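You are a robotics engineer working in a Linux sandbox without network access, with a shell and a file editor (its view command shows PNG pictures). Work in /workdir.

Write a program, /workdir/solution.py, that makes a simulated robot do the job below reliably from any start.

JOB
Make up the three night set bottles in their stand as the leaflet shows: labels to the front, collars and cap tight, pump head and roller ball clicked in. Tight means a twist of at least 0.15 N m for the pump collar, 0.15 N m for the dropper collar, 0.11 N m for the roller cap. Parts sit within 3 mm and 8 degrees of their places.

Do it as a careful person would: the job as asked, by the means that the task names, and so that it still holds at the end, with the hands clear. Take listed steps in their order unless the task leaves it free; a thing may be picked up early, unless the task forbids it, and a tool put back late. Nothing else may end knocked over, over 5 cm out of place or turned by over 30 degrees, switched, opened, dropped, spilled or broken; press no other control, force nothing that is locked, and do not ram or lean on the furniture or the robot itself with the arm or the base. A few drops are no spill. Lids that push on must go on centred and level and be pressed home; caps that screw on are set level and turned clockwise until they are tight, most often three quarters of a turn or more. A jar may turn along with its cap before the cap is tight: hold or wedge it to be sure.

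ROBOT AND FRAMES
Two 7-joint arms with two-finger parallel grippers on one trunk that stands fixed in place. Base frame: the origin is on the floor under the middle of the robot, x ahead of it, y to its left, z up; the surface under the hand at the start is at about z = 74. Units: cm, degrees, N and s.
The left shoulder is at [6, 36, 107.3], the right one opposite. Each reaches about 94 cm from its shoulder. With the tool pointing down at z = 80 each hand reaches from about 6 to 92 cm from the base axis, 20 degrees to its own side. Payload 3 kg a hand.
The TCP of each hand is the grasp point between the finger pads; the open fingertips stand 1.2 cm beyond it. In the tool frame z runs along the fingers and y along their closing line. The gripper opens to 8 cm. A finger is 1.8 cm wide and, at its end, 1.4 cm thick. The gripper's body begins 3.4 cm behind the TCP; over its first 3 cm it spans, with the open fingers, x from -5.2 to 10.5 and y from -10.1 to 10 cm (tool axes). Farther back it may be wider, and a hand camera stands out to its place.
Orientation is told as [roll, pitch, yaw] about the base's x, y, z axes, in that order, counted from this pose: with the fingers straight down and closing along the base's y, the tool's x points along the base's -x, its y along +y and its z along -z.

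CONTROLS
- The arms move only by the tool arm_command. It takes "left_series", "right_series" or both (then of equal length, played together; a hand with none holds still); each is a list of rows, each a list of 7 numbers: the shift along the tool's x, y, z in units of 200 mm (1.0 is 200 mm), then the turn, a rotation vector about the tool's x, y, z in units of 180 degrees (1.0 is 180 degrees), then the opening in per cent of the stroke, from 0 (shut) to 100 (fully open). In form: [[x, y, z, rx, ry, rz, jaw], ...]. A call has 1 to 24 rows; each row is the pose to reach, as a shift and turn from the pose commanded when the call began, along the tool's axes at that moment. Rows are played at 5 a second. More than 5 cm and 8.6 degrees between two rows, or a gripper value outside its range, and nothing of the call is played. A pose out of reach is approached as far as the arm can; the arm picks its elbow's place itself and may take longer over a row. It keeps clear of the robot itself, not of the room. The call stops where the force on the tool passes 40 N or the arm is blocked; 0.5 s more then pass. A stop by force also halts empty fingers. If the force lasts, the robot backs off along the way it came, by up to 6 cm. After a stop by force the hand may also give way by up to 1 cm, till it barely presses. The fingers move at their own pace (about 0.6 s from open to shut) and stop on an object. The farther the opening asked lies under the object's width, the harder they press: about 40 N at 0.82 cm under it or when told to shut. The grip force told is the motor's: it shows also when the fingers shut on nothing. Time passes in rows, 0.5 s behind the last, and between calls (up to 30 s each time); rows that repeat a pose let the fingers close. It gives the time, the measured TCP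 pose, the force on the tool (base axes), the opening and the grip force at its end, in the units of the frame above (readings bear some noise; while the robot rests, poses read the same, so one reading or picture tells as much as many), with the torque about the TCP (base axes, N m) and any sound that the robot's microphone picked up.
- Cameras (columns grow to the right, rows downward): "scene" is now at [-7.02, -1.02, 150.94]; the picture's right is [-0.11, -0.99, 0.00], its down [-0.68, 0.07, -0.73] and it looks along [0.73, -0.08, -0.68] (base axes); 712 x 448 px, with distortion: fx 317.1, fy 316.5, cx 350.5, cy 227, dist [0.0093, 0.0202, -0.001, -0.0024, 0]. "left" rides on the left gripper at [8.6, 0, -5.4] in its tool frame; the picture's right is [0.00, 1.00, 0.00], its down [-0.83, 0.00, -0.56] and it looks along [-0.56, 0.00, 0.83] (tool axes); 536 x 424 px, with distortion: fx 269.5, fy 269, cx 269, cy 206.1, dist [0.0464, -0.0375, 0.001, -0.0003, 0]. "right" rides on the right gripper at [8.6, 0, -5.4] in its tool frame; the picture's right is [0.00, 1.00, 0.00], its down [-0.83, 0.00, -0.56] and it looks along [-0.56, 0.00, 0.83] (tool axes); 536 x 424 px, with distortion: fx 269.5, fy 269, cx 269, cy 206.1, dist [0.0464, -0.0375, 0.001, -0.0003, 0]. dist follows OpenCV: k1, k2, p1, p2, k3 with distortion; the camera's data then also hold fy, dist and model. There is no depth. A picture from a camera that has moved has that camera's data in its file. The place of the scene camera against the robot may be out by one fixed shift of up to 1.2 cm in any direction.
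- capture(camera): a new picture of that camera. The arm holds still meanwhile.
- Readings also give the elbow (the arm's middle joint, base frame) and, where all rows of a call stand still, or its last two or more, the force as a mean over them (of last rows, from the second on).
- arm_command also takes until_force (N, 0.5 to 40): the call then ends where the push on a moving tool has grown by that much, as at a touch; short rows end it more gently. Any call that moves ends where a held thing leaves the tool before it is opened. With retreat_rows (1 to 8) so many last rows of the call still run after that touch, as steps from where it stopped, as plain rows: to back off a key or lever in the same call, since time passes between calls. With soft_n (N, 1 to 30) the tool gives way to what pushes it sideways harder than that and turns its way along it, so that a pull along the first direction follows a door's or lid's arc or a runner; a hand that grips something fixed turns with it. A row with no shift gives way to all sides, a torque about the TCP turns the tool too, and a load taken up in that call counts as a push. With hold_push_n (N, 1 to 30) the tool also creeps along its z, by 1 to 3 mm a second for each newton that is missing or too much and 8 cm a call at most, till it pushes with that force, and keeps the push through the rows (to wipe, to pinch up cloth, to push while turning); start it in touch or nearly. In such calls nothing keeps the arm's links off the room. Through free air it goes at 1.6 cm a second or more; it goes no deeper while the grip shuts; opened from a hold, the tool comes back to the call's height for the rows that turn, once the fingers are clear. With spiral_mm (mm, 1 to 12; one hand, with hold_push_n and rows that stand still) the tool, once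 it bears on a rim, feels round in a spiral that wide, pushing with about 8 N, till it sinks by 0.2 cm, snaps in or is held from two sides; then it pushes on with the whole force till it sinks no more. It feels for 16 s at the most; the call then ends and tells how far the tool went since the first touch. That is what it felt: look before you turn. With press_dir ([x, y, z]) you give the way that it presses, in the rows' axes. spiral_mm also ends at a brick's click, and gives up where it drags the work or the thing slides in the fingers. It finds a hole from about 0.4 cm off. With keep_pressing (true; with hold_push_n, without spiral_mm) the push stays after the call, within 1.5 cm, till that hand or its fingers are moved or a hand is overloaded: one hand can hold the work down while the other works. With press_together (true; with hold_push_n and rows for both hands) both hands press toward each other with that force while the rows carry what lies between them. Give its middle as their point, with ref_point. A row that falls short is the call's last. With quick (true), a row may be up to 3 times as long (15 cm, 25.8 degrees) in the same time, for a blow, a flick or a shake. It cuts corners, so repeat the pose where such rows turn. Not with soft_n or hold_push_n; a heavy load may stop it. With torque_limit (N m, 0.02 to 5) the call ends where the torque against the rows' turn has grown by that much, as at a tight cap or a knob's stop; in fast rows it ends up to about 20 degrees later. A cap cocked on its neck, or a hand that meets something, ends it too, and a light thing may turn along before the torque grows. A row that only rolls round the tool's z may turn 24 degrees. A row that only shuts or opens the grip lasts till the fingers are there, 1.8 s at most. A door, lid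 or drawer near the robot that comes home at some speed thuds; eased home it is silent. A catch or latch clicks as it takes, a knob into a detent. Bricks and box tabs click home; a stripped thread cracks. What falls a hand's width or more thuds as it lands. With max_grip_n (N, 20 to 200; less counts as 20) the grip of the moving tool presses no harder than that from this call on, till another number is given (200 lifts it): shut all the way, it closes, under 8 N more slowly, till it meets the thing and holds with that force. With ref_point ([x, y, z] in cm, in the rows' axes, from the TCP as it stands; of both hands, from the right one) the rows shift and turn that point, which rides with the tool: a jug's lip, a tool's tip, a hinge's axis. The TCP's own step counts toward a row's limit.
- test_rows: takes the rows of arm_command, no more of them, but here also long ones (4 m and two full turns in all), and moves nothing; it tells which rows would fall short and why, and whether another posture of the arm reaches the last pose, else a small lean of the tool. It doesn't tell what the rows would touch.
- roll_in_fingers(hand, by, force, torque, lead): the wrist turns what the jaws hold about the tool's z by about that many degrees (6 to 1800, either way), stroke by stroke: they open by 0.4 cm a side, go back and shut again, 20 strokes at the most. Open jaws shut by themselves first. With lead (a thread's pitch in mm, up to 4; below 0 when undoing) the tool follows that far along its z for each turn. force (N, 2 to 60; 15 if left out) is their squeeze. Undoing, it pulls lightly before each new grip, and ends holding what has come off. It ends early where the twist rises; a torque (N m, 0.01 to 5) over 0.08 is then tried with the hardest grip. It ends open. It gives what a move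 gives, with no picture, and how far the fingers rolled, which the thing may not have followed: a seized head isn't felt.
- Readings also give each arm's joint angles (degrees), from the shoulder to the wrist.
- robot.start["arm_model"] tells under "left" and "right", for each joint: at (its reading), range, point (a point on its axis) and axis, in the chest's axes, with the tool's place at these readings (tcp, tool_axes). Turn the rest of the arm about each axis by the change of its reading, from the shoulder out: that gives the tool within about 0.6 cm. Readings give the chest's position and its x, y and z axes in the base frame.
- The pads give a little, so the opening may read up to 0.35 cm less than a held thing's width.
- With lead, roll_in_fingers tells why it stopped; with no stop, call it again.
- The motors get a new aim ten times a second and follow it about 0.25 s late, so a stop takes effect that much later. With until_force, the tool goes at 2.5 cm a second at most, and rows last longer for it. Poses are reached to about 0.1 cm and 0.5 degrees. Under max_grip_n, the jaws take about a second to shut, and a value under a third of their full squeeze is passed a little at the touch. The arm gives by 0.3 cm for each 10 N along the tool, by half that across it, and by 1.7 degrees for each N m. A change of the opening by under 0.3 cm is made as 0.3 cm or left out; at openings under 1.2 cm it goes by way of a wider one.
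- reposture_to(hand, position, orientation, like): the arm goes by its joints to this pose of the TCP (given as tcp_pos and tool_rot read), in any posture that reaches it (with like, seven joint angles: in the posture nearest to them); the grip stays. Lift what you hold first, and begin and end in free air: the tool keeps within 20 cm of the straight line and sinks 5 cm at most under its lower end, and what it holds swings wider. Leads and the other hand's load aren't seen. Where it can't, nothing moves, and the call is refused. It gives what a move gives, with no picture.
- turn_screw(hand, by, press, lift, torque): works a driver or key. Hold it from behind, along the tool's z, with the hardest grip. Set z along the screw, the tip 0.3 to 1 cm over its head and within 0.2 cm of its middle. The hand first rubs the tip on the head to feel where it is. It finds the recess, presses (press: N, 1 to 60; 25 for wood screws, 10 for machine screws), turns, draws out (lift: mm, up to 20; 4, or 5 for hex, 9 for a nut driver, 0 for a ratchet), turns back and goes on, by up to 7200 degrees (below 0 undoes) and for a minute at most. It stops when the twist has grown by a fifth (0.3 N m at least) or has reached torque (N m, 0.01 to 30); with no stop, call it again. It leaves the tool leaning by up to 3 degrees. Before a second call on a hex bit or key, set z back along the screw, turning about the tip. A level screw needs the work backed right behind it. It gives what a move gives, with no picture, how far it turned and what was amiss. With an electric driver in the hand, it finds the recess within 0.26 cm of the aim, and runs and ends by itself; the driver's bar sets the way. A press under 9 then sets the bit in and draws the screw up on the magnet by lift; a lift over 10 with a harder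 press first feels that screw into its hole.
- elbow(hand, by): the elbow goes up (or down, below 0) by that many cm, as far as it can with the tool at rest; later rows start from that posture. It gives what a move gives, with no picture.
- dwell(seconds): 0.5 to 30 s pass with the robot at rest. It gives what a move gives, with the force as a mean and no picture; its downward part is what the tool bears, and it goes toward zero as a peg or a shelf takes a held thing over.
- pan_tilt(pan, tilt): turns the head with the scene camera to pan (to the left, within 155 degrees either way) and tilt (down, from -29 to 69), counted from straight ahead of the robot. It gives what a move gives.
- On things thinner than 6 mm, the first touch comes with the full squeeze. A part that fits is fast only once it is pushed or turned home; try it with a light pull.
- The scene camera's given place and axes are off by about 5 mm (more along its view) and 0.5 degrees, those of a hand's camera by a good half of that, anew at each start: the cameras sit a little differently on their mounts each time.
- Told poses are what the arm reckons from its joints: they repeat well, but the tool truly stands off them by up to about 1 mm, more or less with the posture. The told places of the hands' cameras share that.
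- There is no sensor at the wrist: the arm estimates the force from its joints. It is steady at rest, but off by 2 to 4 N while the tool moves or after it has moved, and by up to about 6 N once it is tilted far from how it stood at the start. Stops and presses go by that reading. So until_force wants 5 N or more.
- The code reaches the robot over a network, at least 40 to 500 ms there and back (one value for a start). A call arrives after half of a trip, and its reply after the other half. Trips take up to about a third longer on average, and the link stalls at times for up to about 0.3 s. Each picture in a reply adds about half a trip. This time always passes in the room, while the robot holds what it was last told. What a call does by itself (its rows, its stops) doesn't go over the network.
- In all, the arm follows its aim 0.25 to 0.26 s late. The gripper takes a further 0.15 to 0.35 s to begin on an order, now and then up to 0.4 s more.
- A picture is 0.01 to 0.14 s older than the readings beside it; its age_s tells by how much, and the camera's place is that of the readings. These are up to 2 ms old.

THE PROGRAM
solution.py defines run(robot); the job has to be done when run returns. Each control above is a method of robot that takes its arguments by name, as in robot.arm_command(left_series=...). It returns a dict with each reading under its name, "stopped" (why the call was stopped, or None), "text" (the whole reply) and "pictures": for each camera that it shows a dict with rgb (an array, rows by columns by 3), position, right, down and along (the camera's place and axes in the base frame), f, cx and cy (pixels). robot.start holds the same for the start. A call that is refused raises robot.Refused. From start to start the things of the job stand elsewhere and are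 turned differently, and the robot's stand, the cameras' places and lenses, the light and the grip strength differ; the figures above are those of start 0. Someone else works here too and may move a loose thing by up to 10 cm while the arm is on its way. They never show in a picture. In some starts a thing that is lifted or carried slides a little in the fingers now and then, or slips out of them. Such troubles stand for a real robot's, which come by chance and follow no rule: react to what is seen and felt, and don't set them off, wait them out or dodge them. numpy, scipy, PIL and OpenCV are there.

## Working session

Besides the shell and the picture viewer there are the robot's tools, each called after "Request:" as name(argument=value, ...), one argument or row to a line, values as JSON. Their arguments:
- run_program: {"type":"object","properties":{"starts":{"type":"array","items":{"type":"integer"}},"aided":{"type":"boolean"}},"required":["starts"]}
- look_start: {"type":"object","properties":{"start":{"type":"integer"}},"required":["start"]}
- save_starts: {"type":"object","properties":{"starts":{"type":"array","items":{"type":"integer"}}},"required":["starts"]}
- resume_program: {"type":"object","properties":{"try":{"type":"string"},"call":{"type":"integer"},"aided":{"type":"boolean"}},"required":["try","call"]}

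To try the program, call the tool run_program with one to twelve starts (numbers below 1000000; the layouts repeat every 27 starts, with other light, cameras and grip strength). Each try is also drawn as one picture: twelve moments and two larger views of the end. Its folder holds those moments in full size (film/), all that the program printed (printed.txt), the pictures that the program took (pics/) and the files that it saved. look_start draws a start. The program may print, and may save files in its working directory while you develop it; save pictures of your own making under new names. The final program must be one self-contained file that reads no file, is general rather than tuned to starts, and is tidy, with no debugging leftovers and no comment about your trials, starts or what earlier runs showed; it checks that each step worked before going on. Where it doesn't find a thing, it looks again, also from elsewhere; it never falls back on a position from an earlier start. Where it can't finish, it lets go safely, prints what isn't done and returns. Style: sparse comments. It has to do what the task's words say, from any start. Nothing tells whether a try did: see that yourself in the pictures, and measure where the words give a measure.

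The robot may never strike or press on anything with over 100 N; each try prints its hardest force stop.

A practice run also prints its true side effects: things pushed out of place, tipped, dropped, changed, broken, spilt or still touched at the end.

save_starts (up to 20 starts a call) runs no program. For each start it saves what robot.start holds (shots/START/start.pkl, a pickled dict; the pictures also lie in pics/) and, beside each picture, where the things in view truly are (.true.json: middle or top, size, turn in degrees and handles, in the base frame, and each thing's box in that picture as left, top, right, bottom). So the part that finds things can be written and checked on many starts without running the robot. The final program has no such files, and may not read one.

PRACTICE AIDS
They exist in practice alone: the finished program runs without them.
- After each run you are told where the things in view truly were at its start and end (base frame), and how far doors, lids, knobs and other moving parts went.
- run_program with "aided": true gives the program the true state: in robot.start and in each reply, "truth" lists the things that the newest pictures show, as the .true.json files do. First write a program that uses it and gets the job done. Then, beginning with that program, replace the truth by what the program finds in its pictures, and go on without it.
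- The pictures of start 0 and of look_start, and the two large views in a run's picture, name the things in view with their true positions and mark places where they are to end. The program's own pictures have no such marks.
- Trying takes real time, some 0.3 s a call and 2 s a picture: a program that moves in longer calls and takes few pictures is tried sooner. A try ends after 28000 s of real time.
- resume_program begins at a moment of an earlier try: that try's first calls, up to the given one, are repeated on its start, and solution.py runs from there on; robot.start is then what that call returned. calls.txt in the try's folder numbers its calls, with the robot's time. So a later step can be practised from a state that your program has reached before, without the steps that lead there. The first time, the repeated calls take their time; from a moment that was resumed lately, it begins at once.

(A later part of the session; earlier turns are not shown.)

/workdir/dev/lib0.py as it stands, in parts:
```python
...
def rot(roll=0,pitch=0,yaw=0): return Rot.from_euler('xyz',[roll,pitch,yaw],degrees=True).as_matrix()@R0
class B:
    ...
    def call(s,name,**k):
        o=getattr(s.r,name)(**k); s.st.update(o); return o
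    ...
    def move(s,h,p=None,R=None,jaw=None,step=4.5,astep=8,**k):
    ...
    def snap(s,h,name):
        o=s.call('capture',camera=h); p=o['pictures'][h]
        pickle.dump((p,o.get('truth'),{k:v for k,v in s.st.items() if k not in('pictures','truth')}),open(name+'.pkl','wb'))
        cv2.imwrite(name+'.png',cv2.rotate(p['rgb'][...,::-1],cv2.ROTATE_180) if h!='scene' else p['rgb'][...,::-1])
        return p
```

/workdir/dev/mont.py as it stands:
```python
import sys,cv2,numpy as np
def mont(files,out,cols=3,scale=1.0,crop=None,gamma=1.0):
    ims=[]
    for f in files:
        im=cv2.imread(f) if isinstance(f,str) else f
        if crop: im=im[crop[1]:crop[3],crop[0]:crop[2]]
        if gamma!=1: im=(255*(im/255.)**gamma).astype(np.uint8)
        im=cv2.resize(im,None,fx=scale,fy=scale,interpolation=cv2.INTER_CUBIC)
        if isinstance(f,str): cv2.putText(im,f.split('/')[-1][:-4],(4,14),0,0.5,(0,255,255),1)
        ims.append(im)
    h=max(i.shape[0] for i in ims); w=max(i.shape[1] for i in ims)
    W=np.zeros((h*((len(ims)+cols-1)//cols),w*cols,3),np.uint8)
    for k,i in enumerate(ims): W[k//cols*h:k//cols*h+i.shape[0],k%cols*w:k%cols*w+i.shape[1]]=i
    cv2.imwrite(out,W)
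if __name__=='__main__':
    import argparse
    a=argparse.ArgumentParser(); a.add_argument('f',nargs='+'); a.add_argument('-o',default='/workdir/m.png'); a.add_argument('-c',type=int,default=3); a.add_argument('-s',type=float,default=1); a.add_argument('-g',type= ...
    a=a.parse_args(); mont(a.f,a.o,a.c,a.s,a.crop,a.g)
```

View /workdir/m.png

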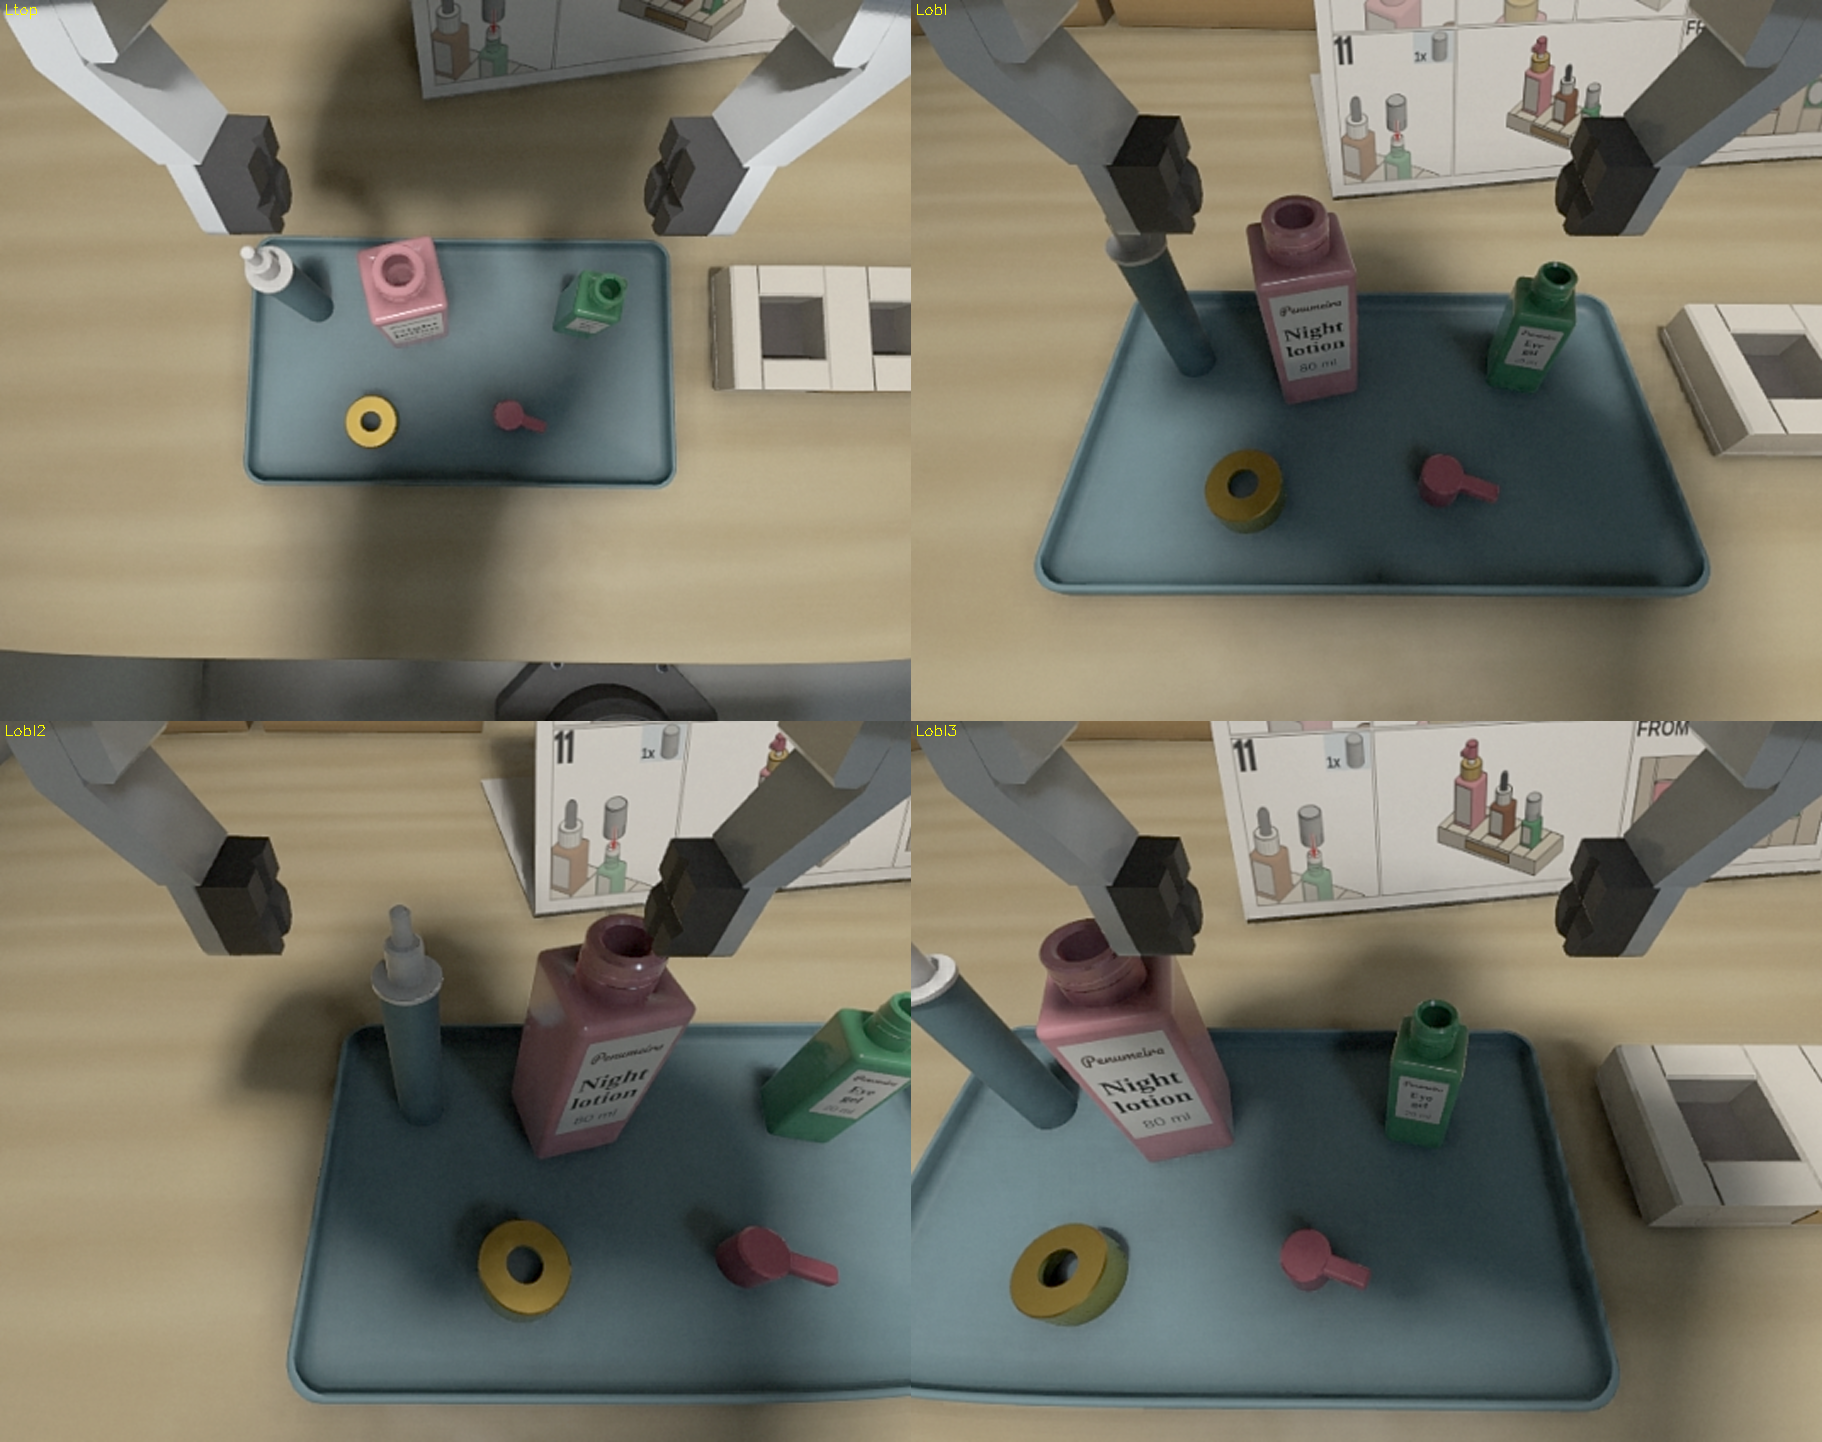

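View /workdir/m2.png

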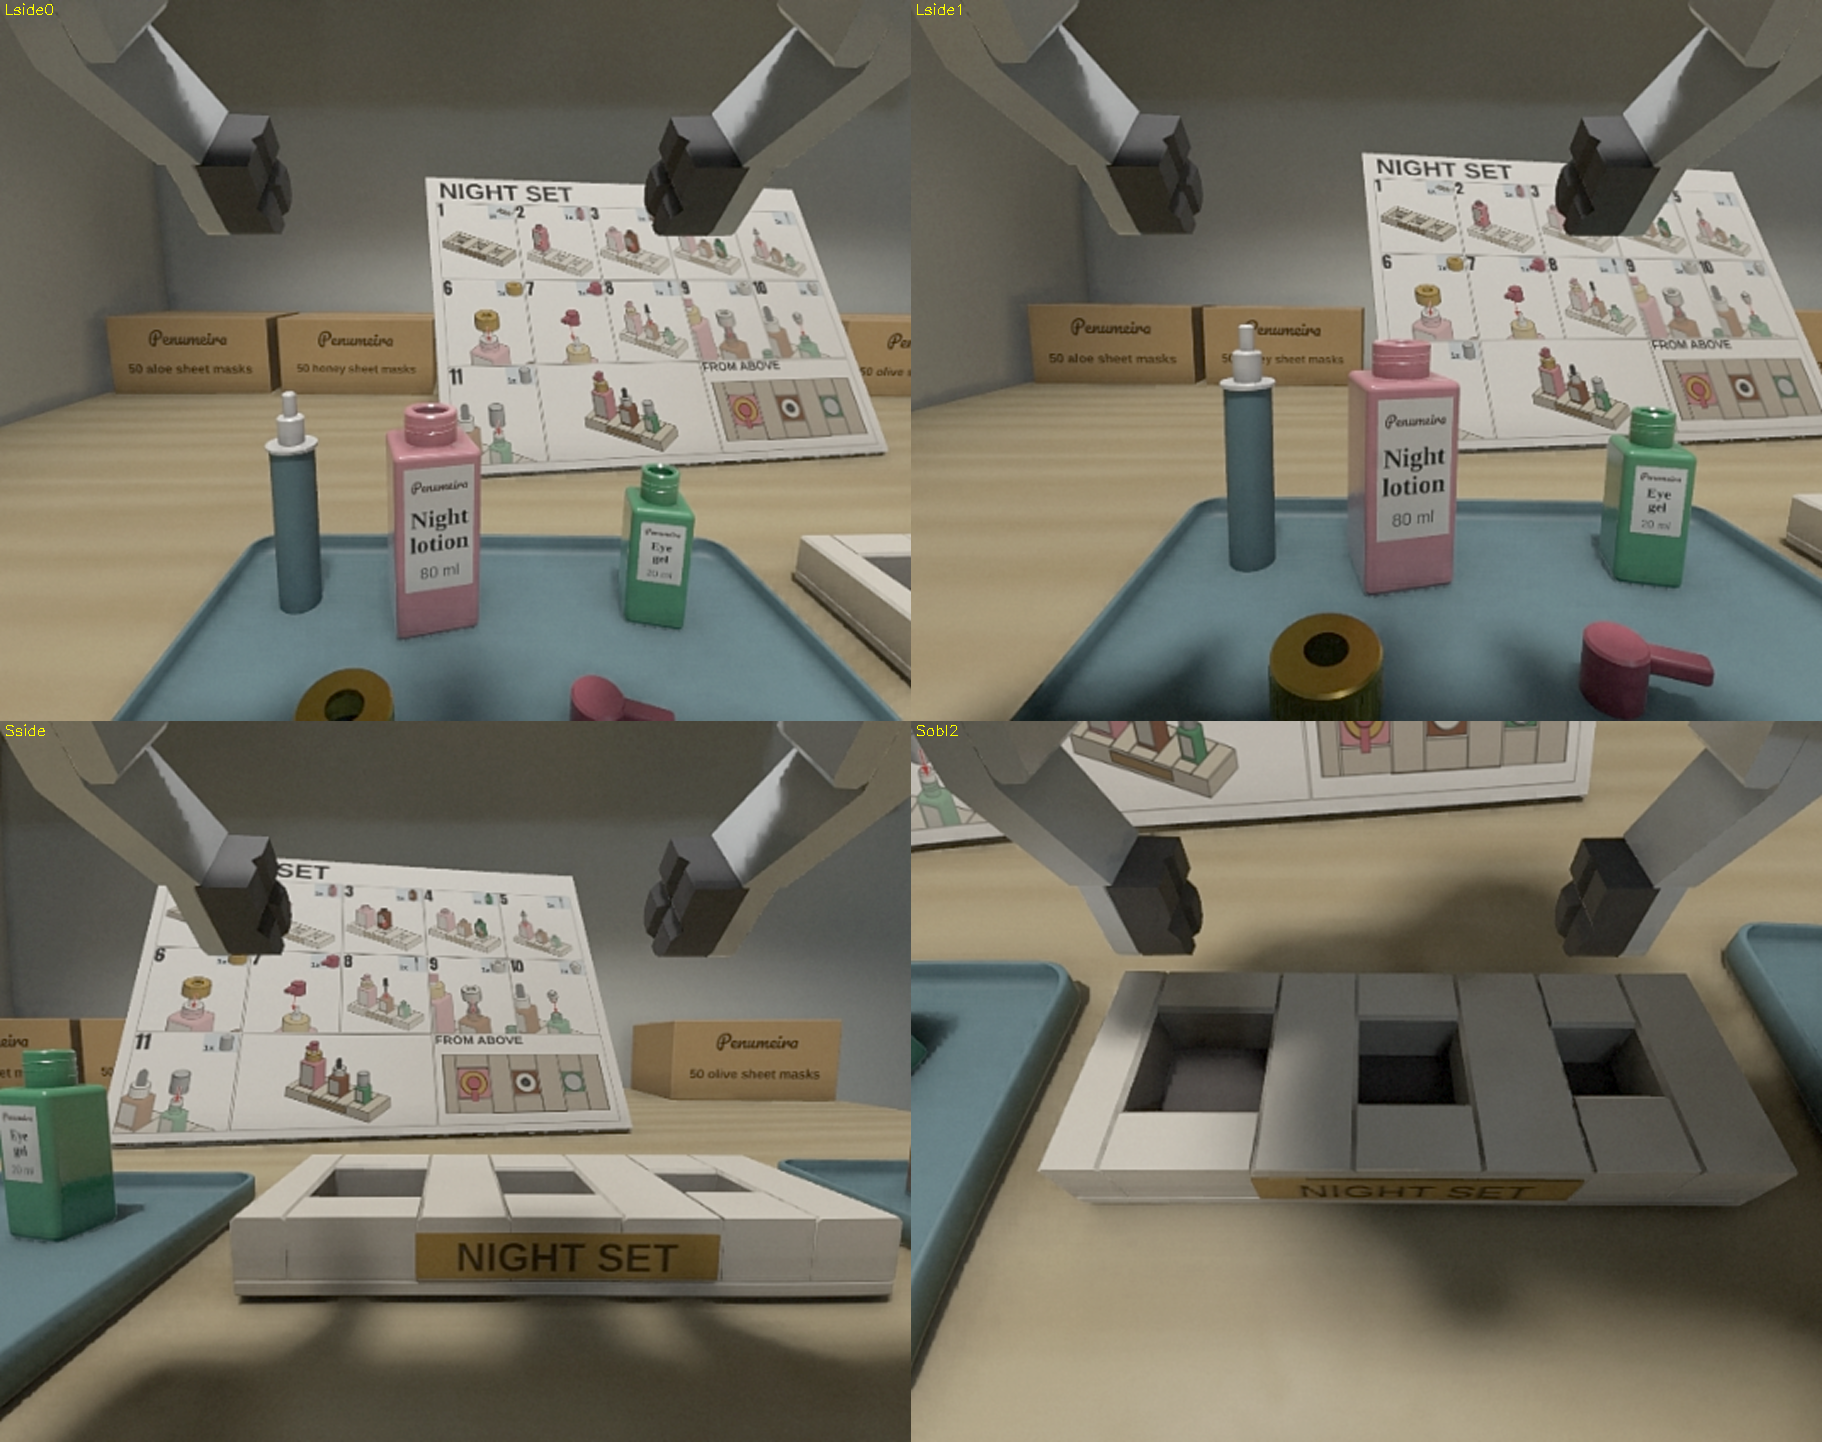

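View /workdir/m3.png

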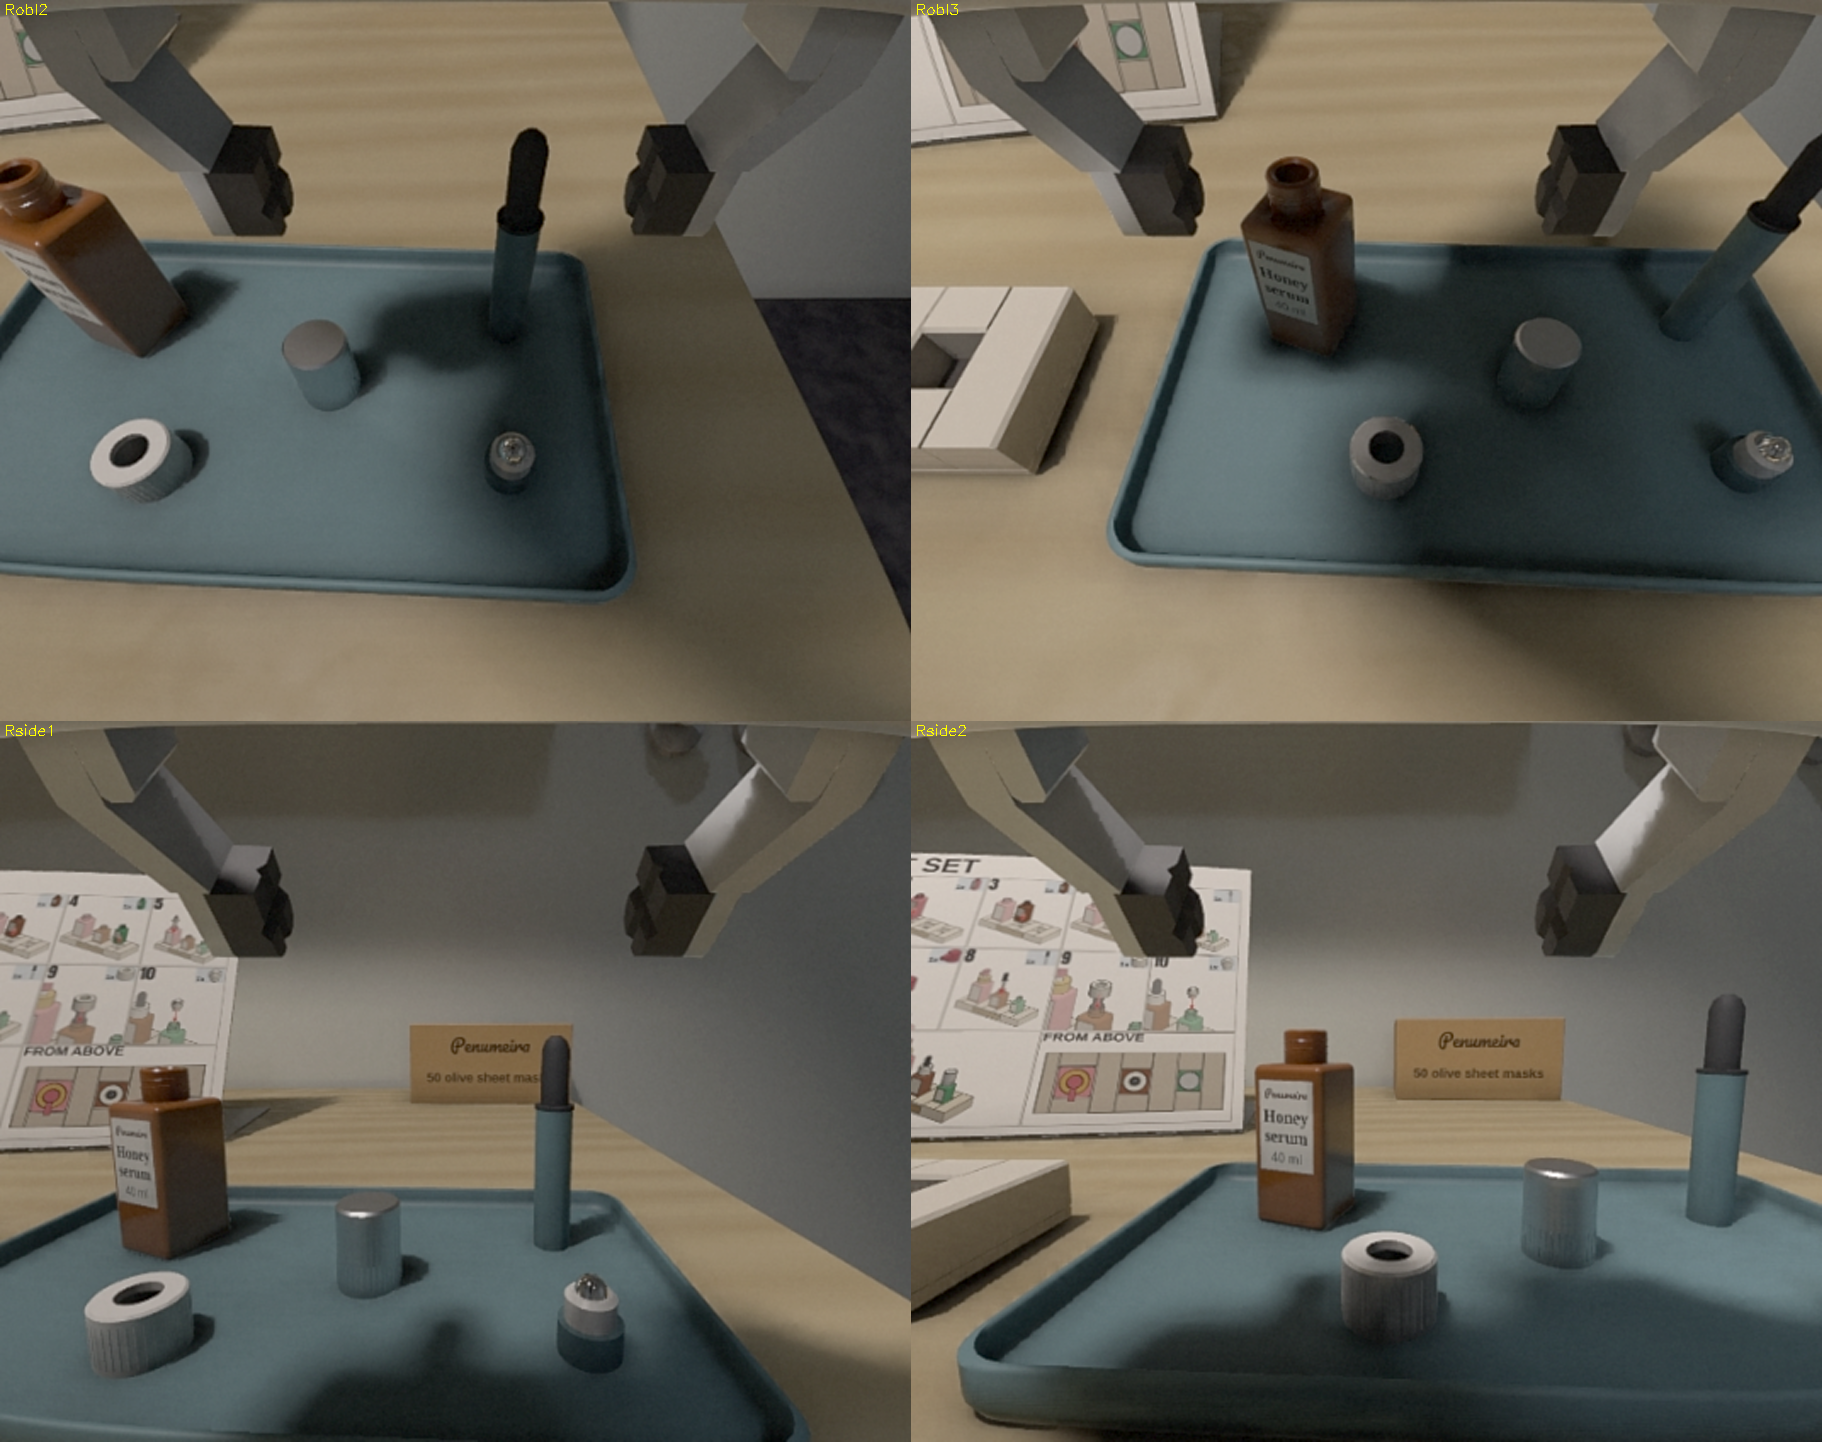

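```bash
cd /workdir
cat dev/lib0.py > solution.py; cat >> solution.py <<'E'
def run(robot):
    b=B(robot)
    def look(h,name,cam,pitch,yaw=0):
        R=rot(0,pitch,yaw); p=np.array(cam)-R@np.array([8.6,0,-5.4])
        o=b.move(h,p,R); print(name,p.round(1),o[h+'_tcp_pos'],o[h+'_tool_rot'],o['stopped'],o['t'])
        b.snap(h,name)
    def grip(h,j,**k):
        b.jaw[h]=j
        o=b.call('arm_command',**{h+'_series':[[0,0,0,0,0,0,j]]*3},**k); print('grip',h,j,o[h+'_finger_gap'],o[h+'_grasp_force'],o[h+'_ft_force'],o['t'])
    def go(h,p,R,**k):
        b.move(h,p,R,**k); o=b.move(h,p,R,**k); print('go',p,o[h+'_tcp_pos'],o[h+'_tool_rot'],o[h+'_ft_force'],o['stopped'])
    # stand
    b.move('left',[55,35,104],rot())
    b.move('right',[55,-35,104],rot())
    b.move('left',[75,8.1,90],rot(),jaw=42)
    go('left',[75,8.1,79],rot()); b.snap('left','st0')
    go('left',[75,8.1,76.4],rot())
    grip('left',0,max_grip_n=40); b.snap('left','st1')
    go('left',[75,8.1,77.2],rot())
    go('left',[65,8.1,77.2],rot(),step=2); b.snap('left','st2')
    go('left',[65,8.1,76.4],rot()); grip('left',42)
    b.move('left',[65,8.1,95],rot())
    # stem
    b.move('left',[76.5,41,95],rot(),jaw=50)
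    go('left',[76.5,41,83.9],rot()); grip('left',0,max_grip_n=20); b.snap('left','stem0')
    b.move('left',[76.5,41,96],rot(),step=2); b.snap('left','stem1')
    go('left',[62,12,96],rot())
    look('right','stem2',[62,-9,93],-50,90)
    go('left',[62,6,96],rot(0,0,-90)); b.snap('right','stem3')
    go('left',[62,14,96],rot(0,0,0));
    b.move('right',[55,-30,104],rot())
    go('left',[76.5,41,96],rot());go('left',[76.5,41,84],rot(),step=1.5); grip('left',50);b.move('left',[76.5,41,96],rot())
    b.move('left',[55,30,104],rot())
    b.move('right',[78.4,-32.3,95],rot(),jaw=50)
    go('right',[78.4,-32.3,82.3],rot()); grip('right',0,max_grip_n=20); b.snap('right','pip0')
    b.move('right',[78.4,-32.3,95],rot(),step=2); b.snap('right','pip1')
    go('right',[62,-6,96],rot(0,0,90))
    look('left','pip2',[62,9,93],-50,-90)
    b.move('right',[65,-30,96],rot())
    go('right',[78.4,-32.3,95],rot());go('right',[78.4,-32.3,82.4],rot(),step=1.5); grip('right',50);b.move('right',[78.4,-32.3,95],rot())
    b.move('right',[71.4,-32,95],rot())
    go('right',[71.4,-32,76.6],rot()); grip('right',0,max_grip_n=20); b.snap('right','ball0')
    b.move('right',[71.4,-32,95],rot(),step=2); b.snap('right','ball1')
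    go('right',[62,-4,95],rot(0,0,90)); b.snap('left','ball2')
    go('right',[62,-8,95],rot(0,0,0)); b.snap('left','ball3')
    go('right',[71.4,-32,95],rot());go('right',[71.4,-32,76.7],rot(),step=1.5); grip('right',50);b.move('right',[71.4,-32,95],rot())
    grip('right',100)
    go('right',[62,-8,95],rot(0,0,90)); b.snap('left','hand0')
E
```

```text
(no output)
```

Request:
run_program(
  starts=[12],
  aided=true,
)

```text
start 12: the program ran to its end; ended at 133 s after 84 calls; force stops 1, the hardest at 44 N; side effects: none; picture: runs/006_start12/film.png
truly, at the start (base frame, cm): bottle stand middle [75.0, 5.0, 75.4], turned -90.0 degrees; lotion bottle middle [76.0, 34.5, 79.4], turned -76.0 degrees; serum bottle middle [78.6, -15.3, 78.4], turned -113.0 degrees; eye gel bottle middle [76.0, 24.0, 78.0], turned -102.0 degrees; pump stem middle [76.5, 41.0, 79.8], turned -90.0 degrees; dropper pipette middle [78.4, -32.3, 79.2], turned -93.0 degrees; pump collar middle [69.0, 37.0, 75.3], turned -90.0 degrees; pump head middle [69.3, 27.8, 75.3], turned -20.0 degrees; dropper collar middle [71.5, -18.5, 75.3], turned -93.0 degrees; roller ball middle [71.4, -32.0, 75.7], turned -93.0 degrees; roller cap middle [75.2, -24.7, 76.0], turned -93.0 degrees; left serum tray middle [73.0, 31.5, 78.2], turned -90.0 degrees; right serum tray middle [75.3, -22.7, 77.3], turned -93.0 degrees
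truly, at the end (base frame, cm): bottle stand middle [65.0, 5.1, 75.4], turned -90.0 degrees; lotion bottle middle [76.0, 34.6, 79.4], turned -76.0 degrees; serum bottle middle [78.6, -15.3, 78.4], turned -113.0 degrees; eye gel bottle middle [76.0, 24.1, 78.0], turned -102.0 degrees; pump stem middle [76.5, 41.1, 79.8], turned -90.0 degrees; dropper pipette middle [78.4, -32.3, 79.2], turned -93.0 degrees; pump collar middle [69.0, 37.0, 75.3], turned -90.0 degrees; pump head middle [69.3, 27.8, 75.3], turned -20.0 degrees; dropper collar middle [71.5, -18.5, 75.3], turned -93.0 degrees; roller ball middle [71.4, -32.0, 75.7], turned -93.0 degrees; roller cap middle [75.2, -24.7, 76.0], turned -93.0 degrees; right serum tray middle [75.3, -22.7, 77.3], turned -93.0 degrees; left serum tray middle [73.0, 31.6, 78.2], turned -90.0 degrees; night set leaflet middle [103.8, 14.9, 87.3], turned -81.0 degrees
go [75, 8.1, 79] [74.97, 8.12, 79.01] [0.0, 0.0, -0.1] [1.7, -0.7, 1.6] None
go [75, 8.1, 76.4] [75.02, 8.1, 76.37] [0.0, 0.0, -0.1] [0.4, -0.5, 2.7] None
grip left 0 2.81 24.4 [-2.6, -1.7, 3.0] 11.9
go [75, 8.1, 77.2] [75.02, 8.16, 77.46] [-0.4, 0.0, -0.1] [0.8, 0.2, -6.9] None
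go [65, 8.1, 77.2] [64.96, 8.15, 77.16] [-0.1, 0.2, 0.0] [0.8, 1.5, -5.9] None
go [65, 8.1, 76.4] [64.97, 8.03, 76.4] [-0.1, -0.3, 0.0] [1.1, 1.4, -7.0] None
grip left 42 3.4 0.1 [0.9, 1.7, 1.2] 21.1
go [76.5, 41, 83.9] [76.56, 40.93, 83.93] [-0.1, 0.0, 0.1] [1.5, 1.8, 1.4] None
grip left 0 1.11 20.2 [0.9, 1.8, 1.1] 29.9
go [62, 12, 96] [61.97, 11.97, 95.98] [-0.1, -0.1, -0.2] [1.6, 1.6, 1.6] None
stem2 [62.   0.7 96.1] [61.9, 0.69, 96.14] [0.1, -49.9, 90.0] None 39.5
go [62, 6, 96] [61.97, 5.91, 96.05] [0.2, 0.4, -90.3] [0.8, 2.1, 2.8] None
go [62, 14, 96] [62.04, 14.02, 95.98] [0.1, 0.0, 0.3] [0.3, 0.1, 0.8] None
go [76.5, 41, 96] [76.48, 41.01, 95.92] [0.2, 0.0, -0.2] [0.2, 0.0, 1.9] None
go [76.5, 41, 84] [76.41, 40.99, 83.95] [0.1, 0.0, 0.3] [1.6, 0.0, 0.2] None
grip left 50 4.0 0.0 [1.2, 0.2, 0.5] 60.5
go [78.4, -32.3, 82.3] [78.4, -32.32, 82.28] [0.1, 0.0, 0.0] [0.4, -0.5, 2.9] None
grip right 0 1.19 19.5 [1.1, -0.4, 2.3] 72.1
go [62, -6, 96] [62.0, -5.99, 95.97] [0.3, -0.2, 90.2] [0.5, -0.5, 2.2] None
pip2 [62.  -0.7 96.1] [61.91, -0.72, 96.18] [0.4, -50.0, -90.6] None 82.3
go [78.4, -32.3, 95] [78.38, -32.33, 95.07] [0.2, 0.2, -0.1] [1.8, -0.3, 0.1] None
go [78.4, -32.3, 82.4] [78.46, -32.35, 82.39] [0.2, 0.2, 0.4] [0.0, 0.1, 0.8] None
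grip right 50 4.0 0.1 [-0.1, 0.2, 1.0] 93.7
go [71.4, -32, 76.6] [71.38, -31.95, 76.57] [-0.4, 0.2, -0.2] [0.8, -1.6, 1.3] None
grip right 0 1.86 19.3 [0.6, -1.5, 1.2] 102.9
go [62, -4, 95] [62.14, -4.29, 94.79] [0.3, -0.4, 89.5] [11.1, -16.7, -9.4] None
go [62, -8, 95] [61.34, -7.34, 95.27] [-0.1, -2.6, 4.0] [-4.3, -3.5, 1.1] stopped in row 1 (left hand): the force on the tool passed its limit at 44 N (the readings are from after the stop) (hand on the other arm); the commanded pose is now the measured one
go [71.4, -32, 95] [71.47, -32.05, 95.0] [0.2, 0.2, -0.1] [-0.3, 0.1, 0.3] None
go [71.4, -32, 76.7] [71.42, -32.0, 76.68] [-0.3, 0.2, -0.1] [1.8, 0.1, 1.5] None
grip right 50 4.02 0.0 [2.0, 0.0, 1.3] 124.3
grip right 100 7.99 0.1 [0.8, -0.5, -0.8] 128.0
go [62, -8, 95] [61.96, -8.05, 94.98] [0.0, 0.0, 90.1] [1.1, 0.3, 0.6] None
```

```bash
cd /workdir/runs/006_start12; python3 ../../dev/mont.py stem2.png stem3.png pip2.png ball2.png ball3.png hand0.png -c 3 -s 1.15 -g 0.7;  python3 ../../dev/mont.py st1.png stem0.png stem1.png pip1.png ball0.png ball1.png -c 3 -s 2 -g 0.6 --crop 130 0 410 260 -o /workdir/m2.png
```

```text
(no output)
```

View /workdir/m.png

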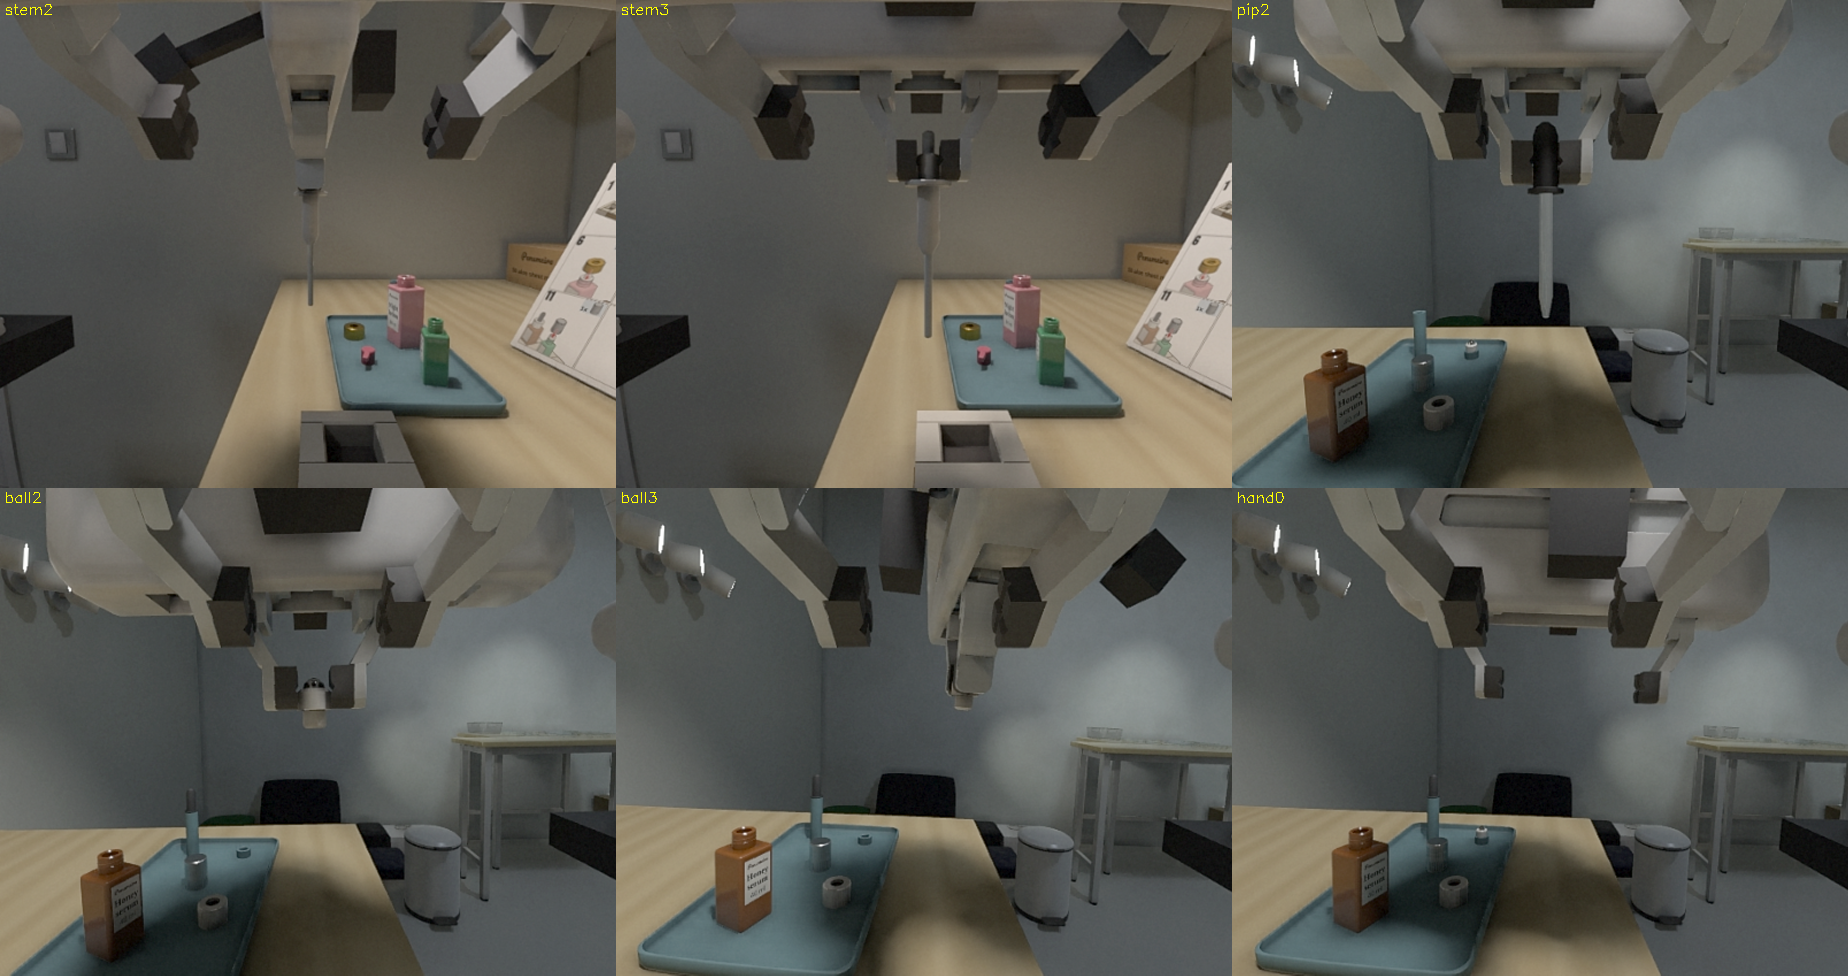

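View /workdir/m2.png

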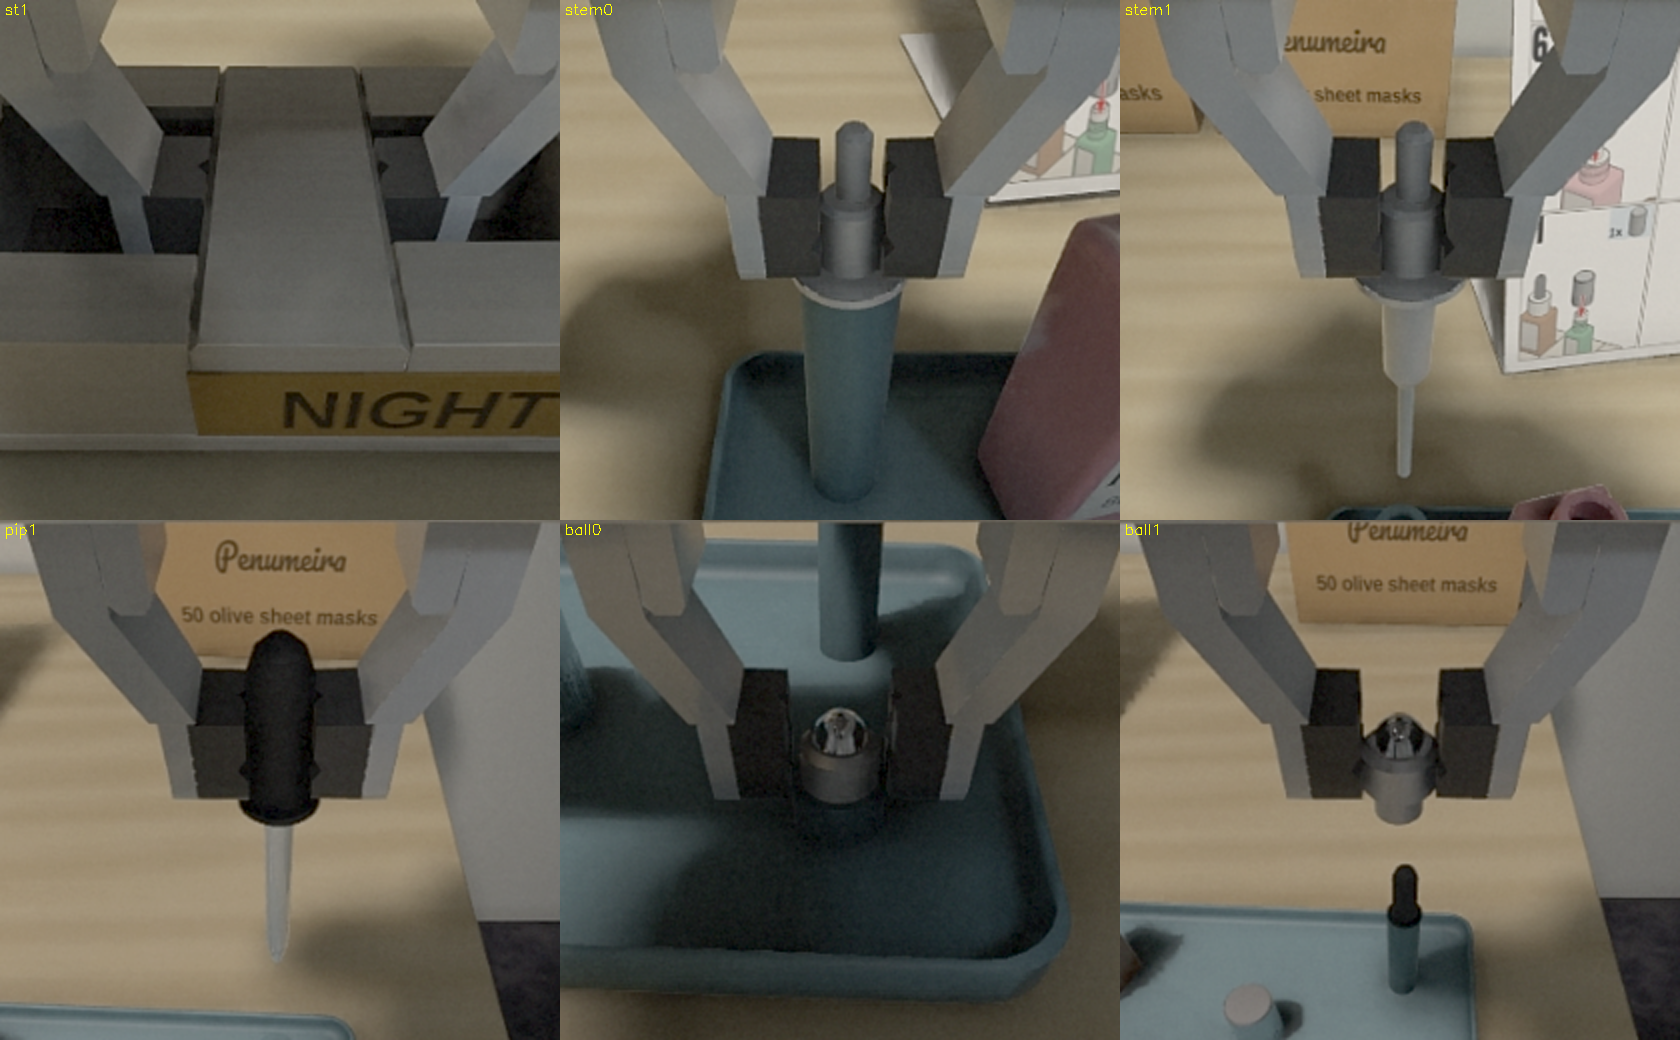

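```bash
cd /workdir
cat dev/lib0.py > solution.py; cat >> solution.py <<'E'
def run(robot):
    b=B(robot)
    T={t['name']:t for t in robot.start['truth']} if isinstance(robot.start['truth'],list) else {t['name']:t for t in robot.start['truth']['things']}
    S=np.array(T['bottle stand']['centre'])
    def look(h,name,tgt,dist,pitch,yaw,jaw=100,roll=0):
        R=Rot.from_euler('z',yaw,degrees=True).as_matrix()@rot(roll,pitch,0)
        d=R@np.array([-0.45,0,0.893])
        p=np.array(tgt)-d*dist-R@np.array([8.6,0,-5.4])
        b.move(h,p,R,jaw=jaw); o=b.move(h,p,R); print(name,p.round(1),o[h+'_tcp_pos'],o[h+'_tool_rot'],o['stopped'],o['t'],o[h+'_finger_gap'])
        b.snap(h,h[0]+'_'+name)
    b.move('left',[50,40,106],rot()); b.move('right',[50,-40,106],rot())
    for h,sg,first,second in [('left',1,'lotion bottle','pump collar'),('right',-1,'serum bottle','roller cap')]:
        P=np.array(T[first]['centre']); Q=np.array(T[second]['centre'])
        M=(P+Q)/2; M[2]=77
        if h=='right': M[1]-=4
        look(h,'t0',M,30,0,0); look(h,'t1',M,23,0,0,jaw=50); look(h,'t2',M,24,-15,sg*60); look(h,'t3',M,24,-15,-sg*60,jaw=0)
        look(h,'t4',M,22,-30,0)
        look(h,'s0',S,30,0,0); look(h,'s1',S,22,0,0,jaw=50);look(h,'s2',S,24,0,-sg*90);look(h,'s3',S,24,-10,-sg*45,jaw=0); look(h,'s4',S,24,0,sg*50);look(h,'s5',S,22,-28,0)
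        b.move(h,[50,sg*40,106],rot(),jaw=100)
E
```

```text
(no output)
```

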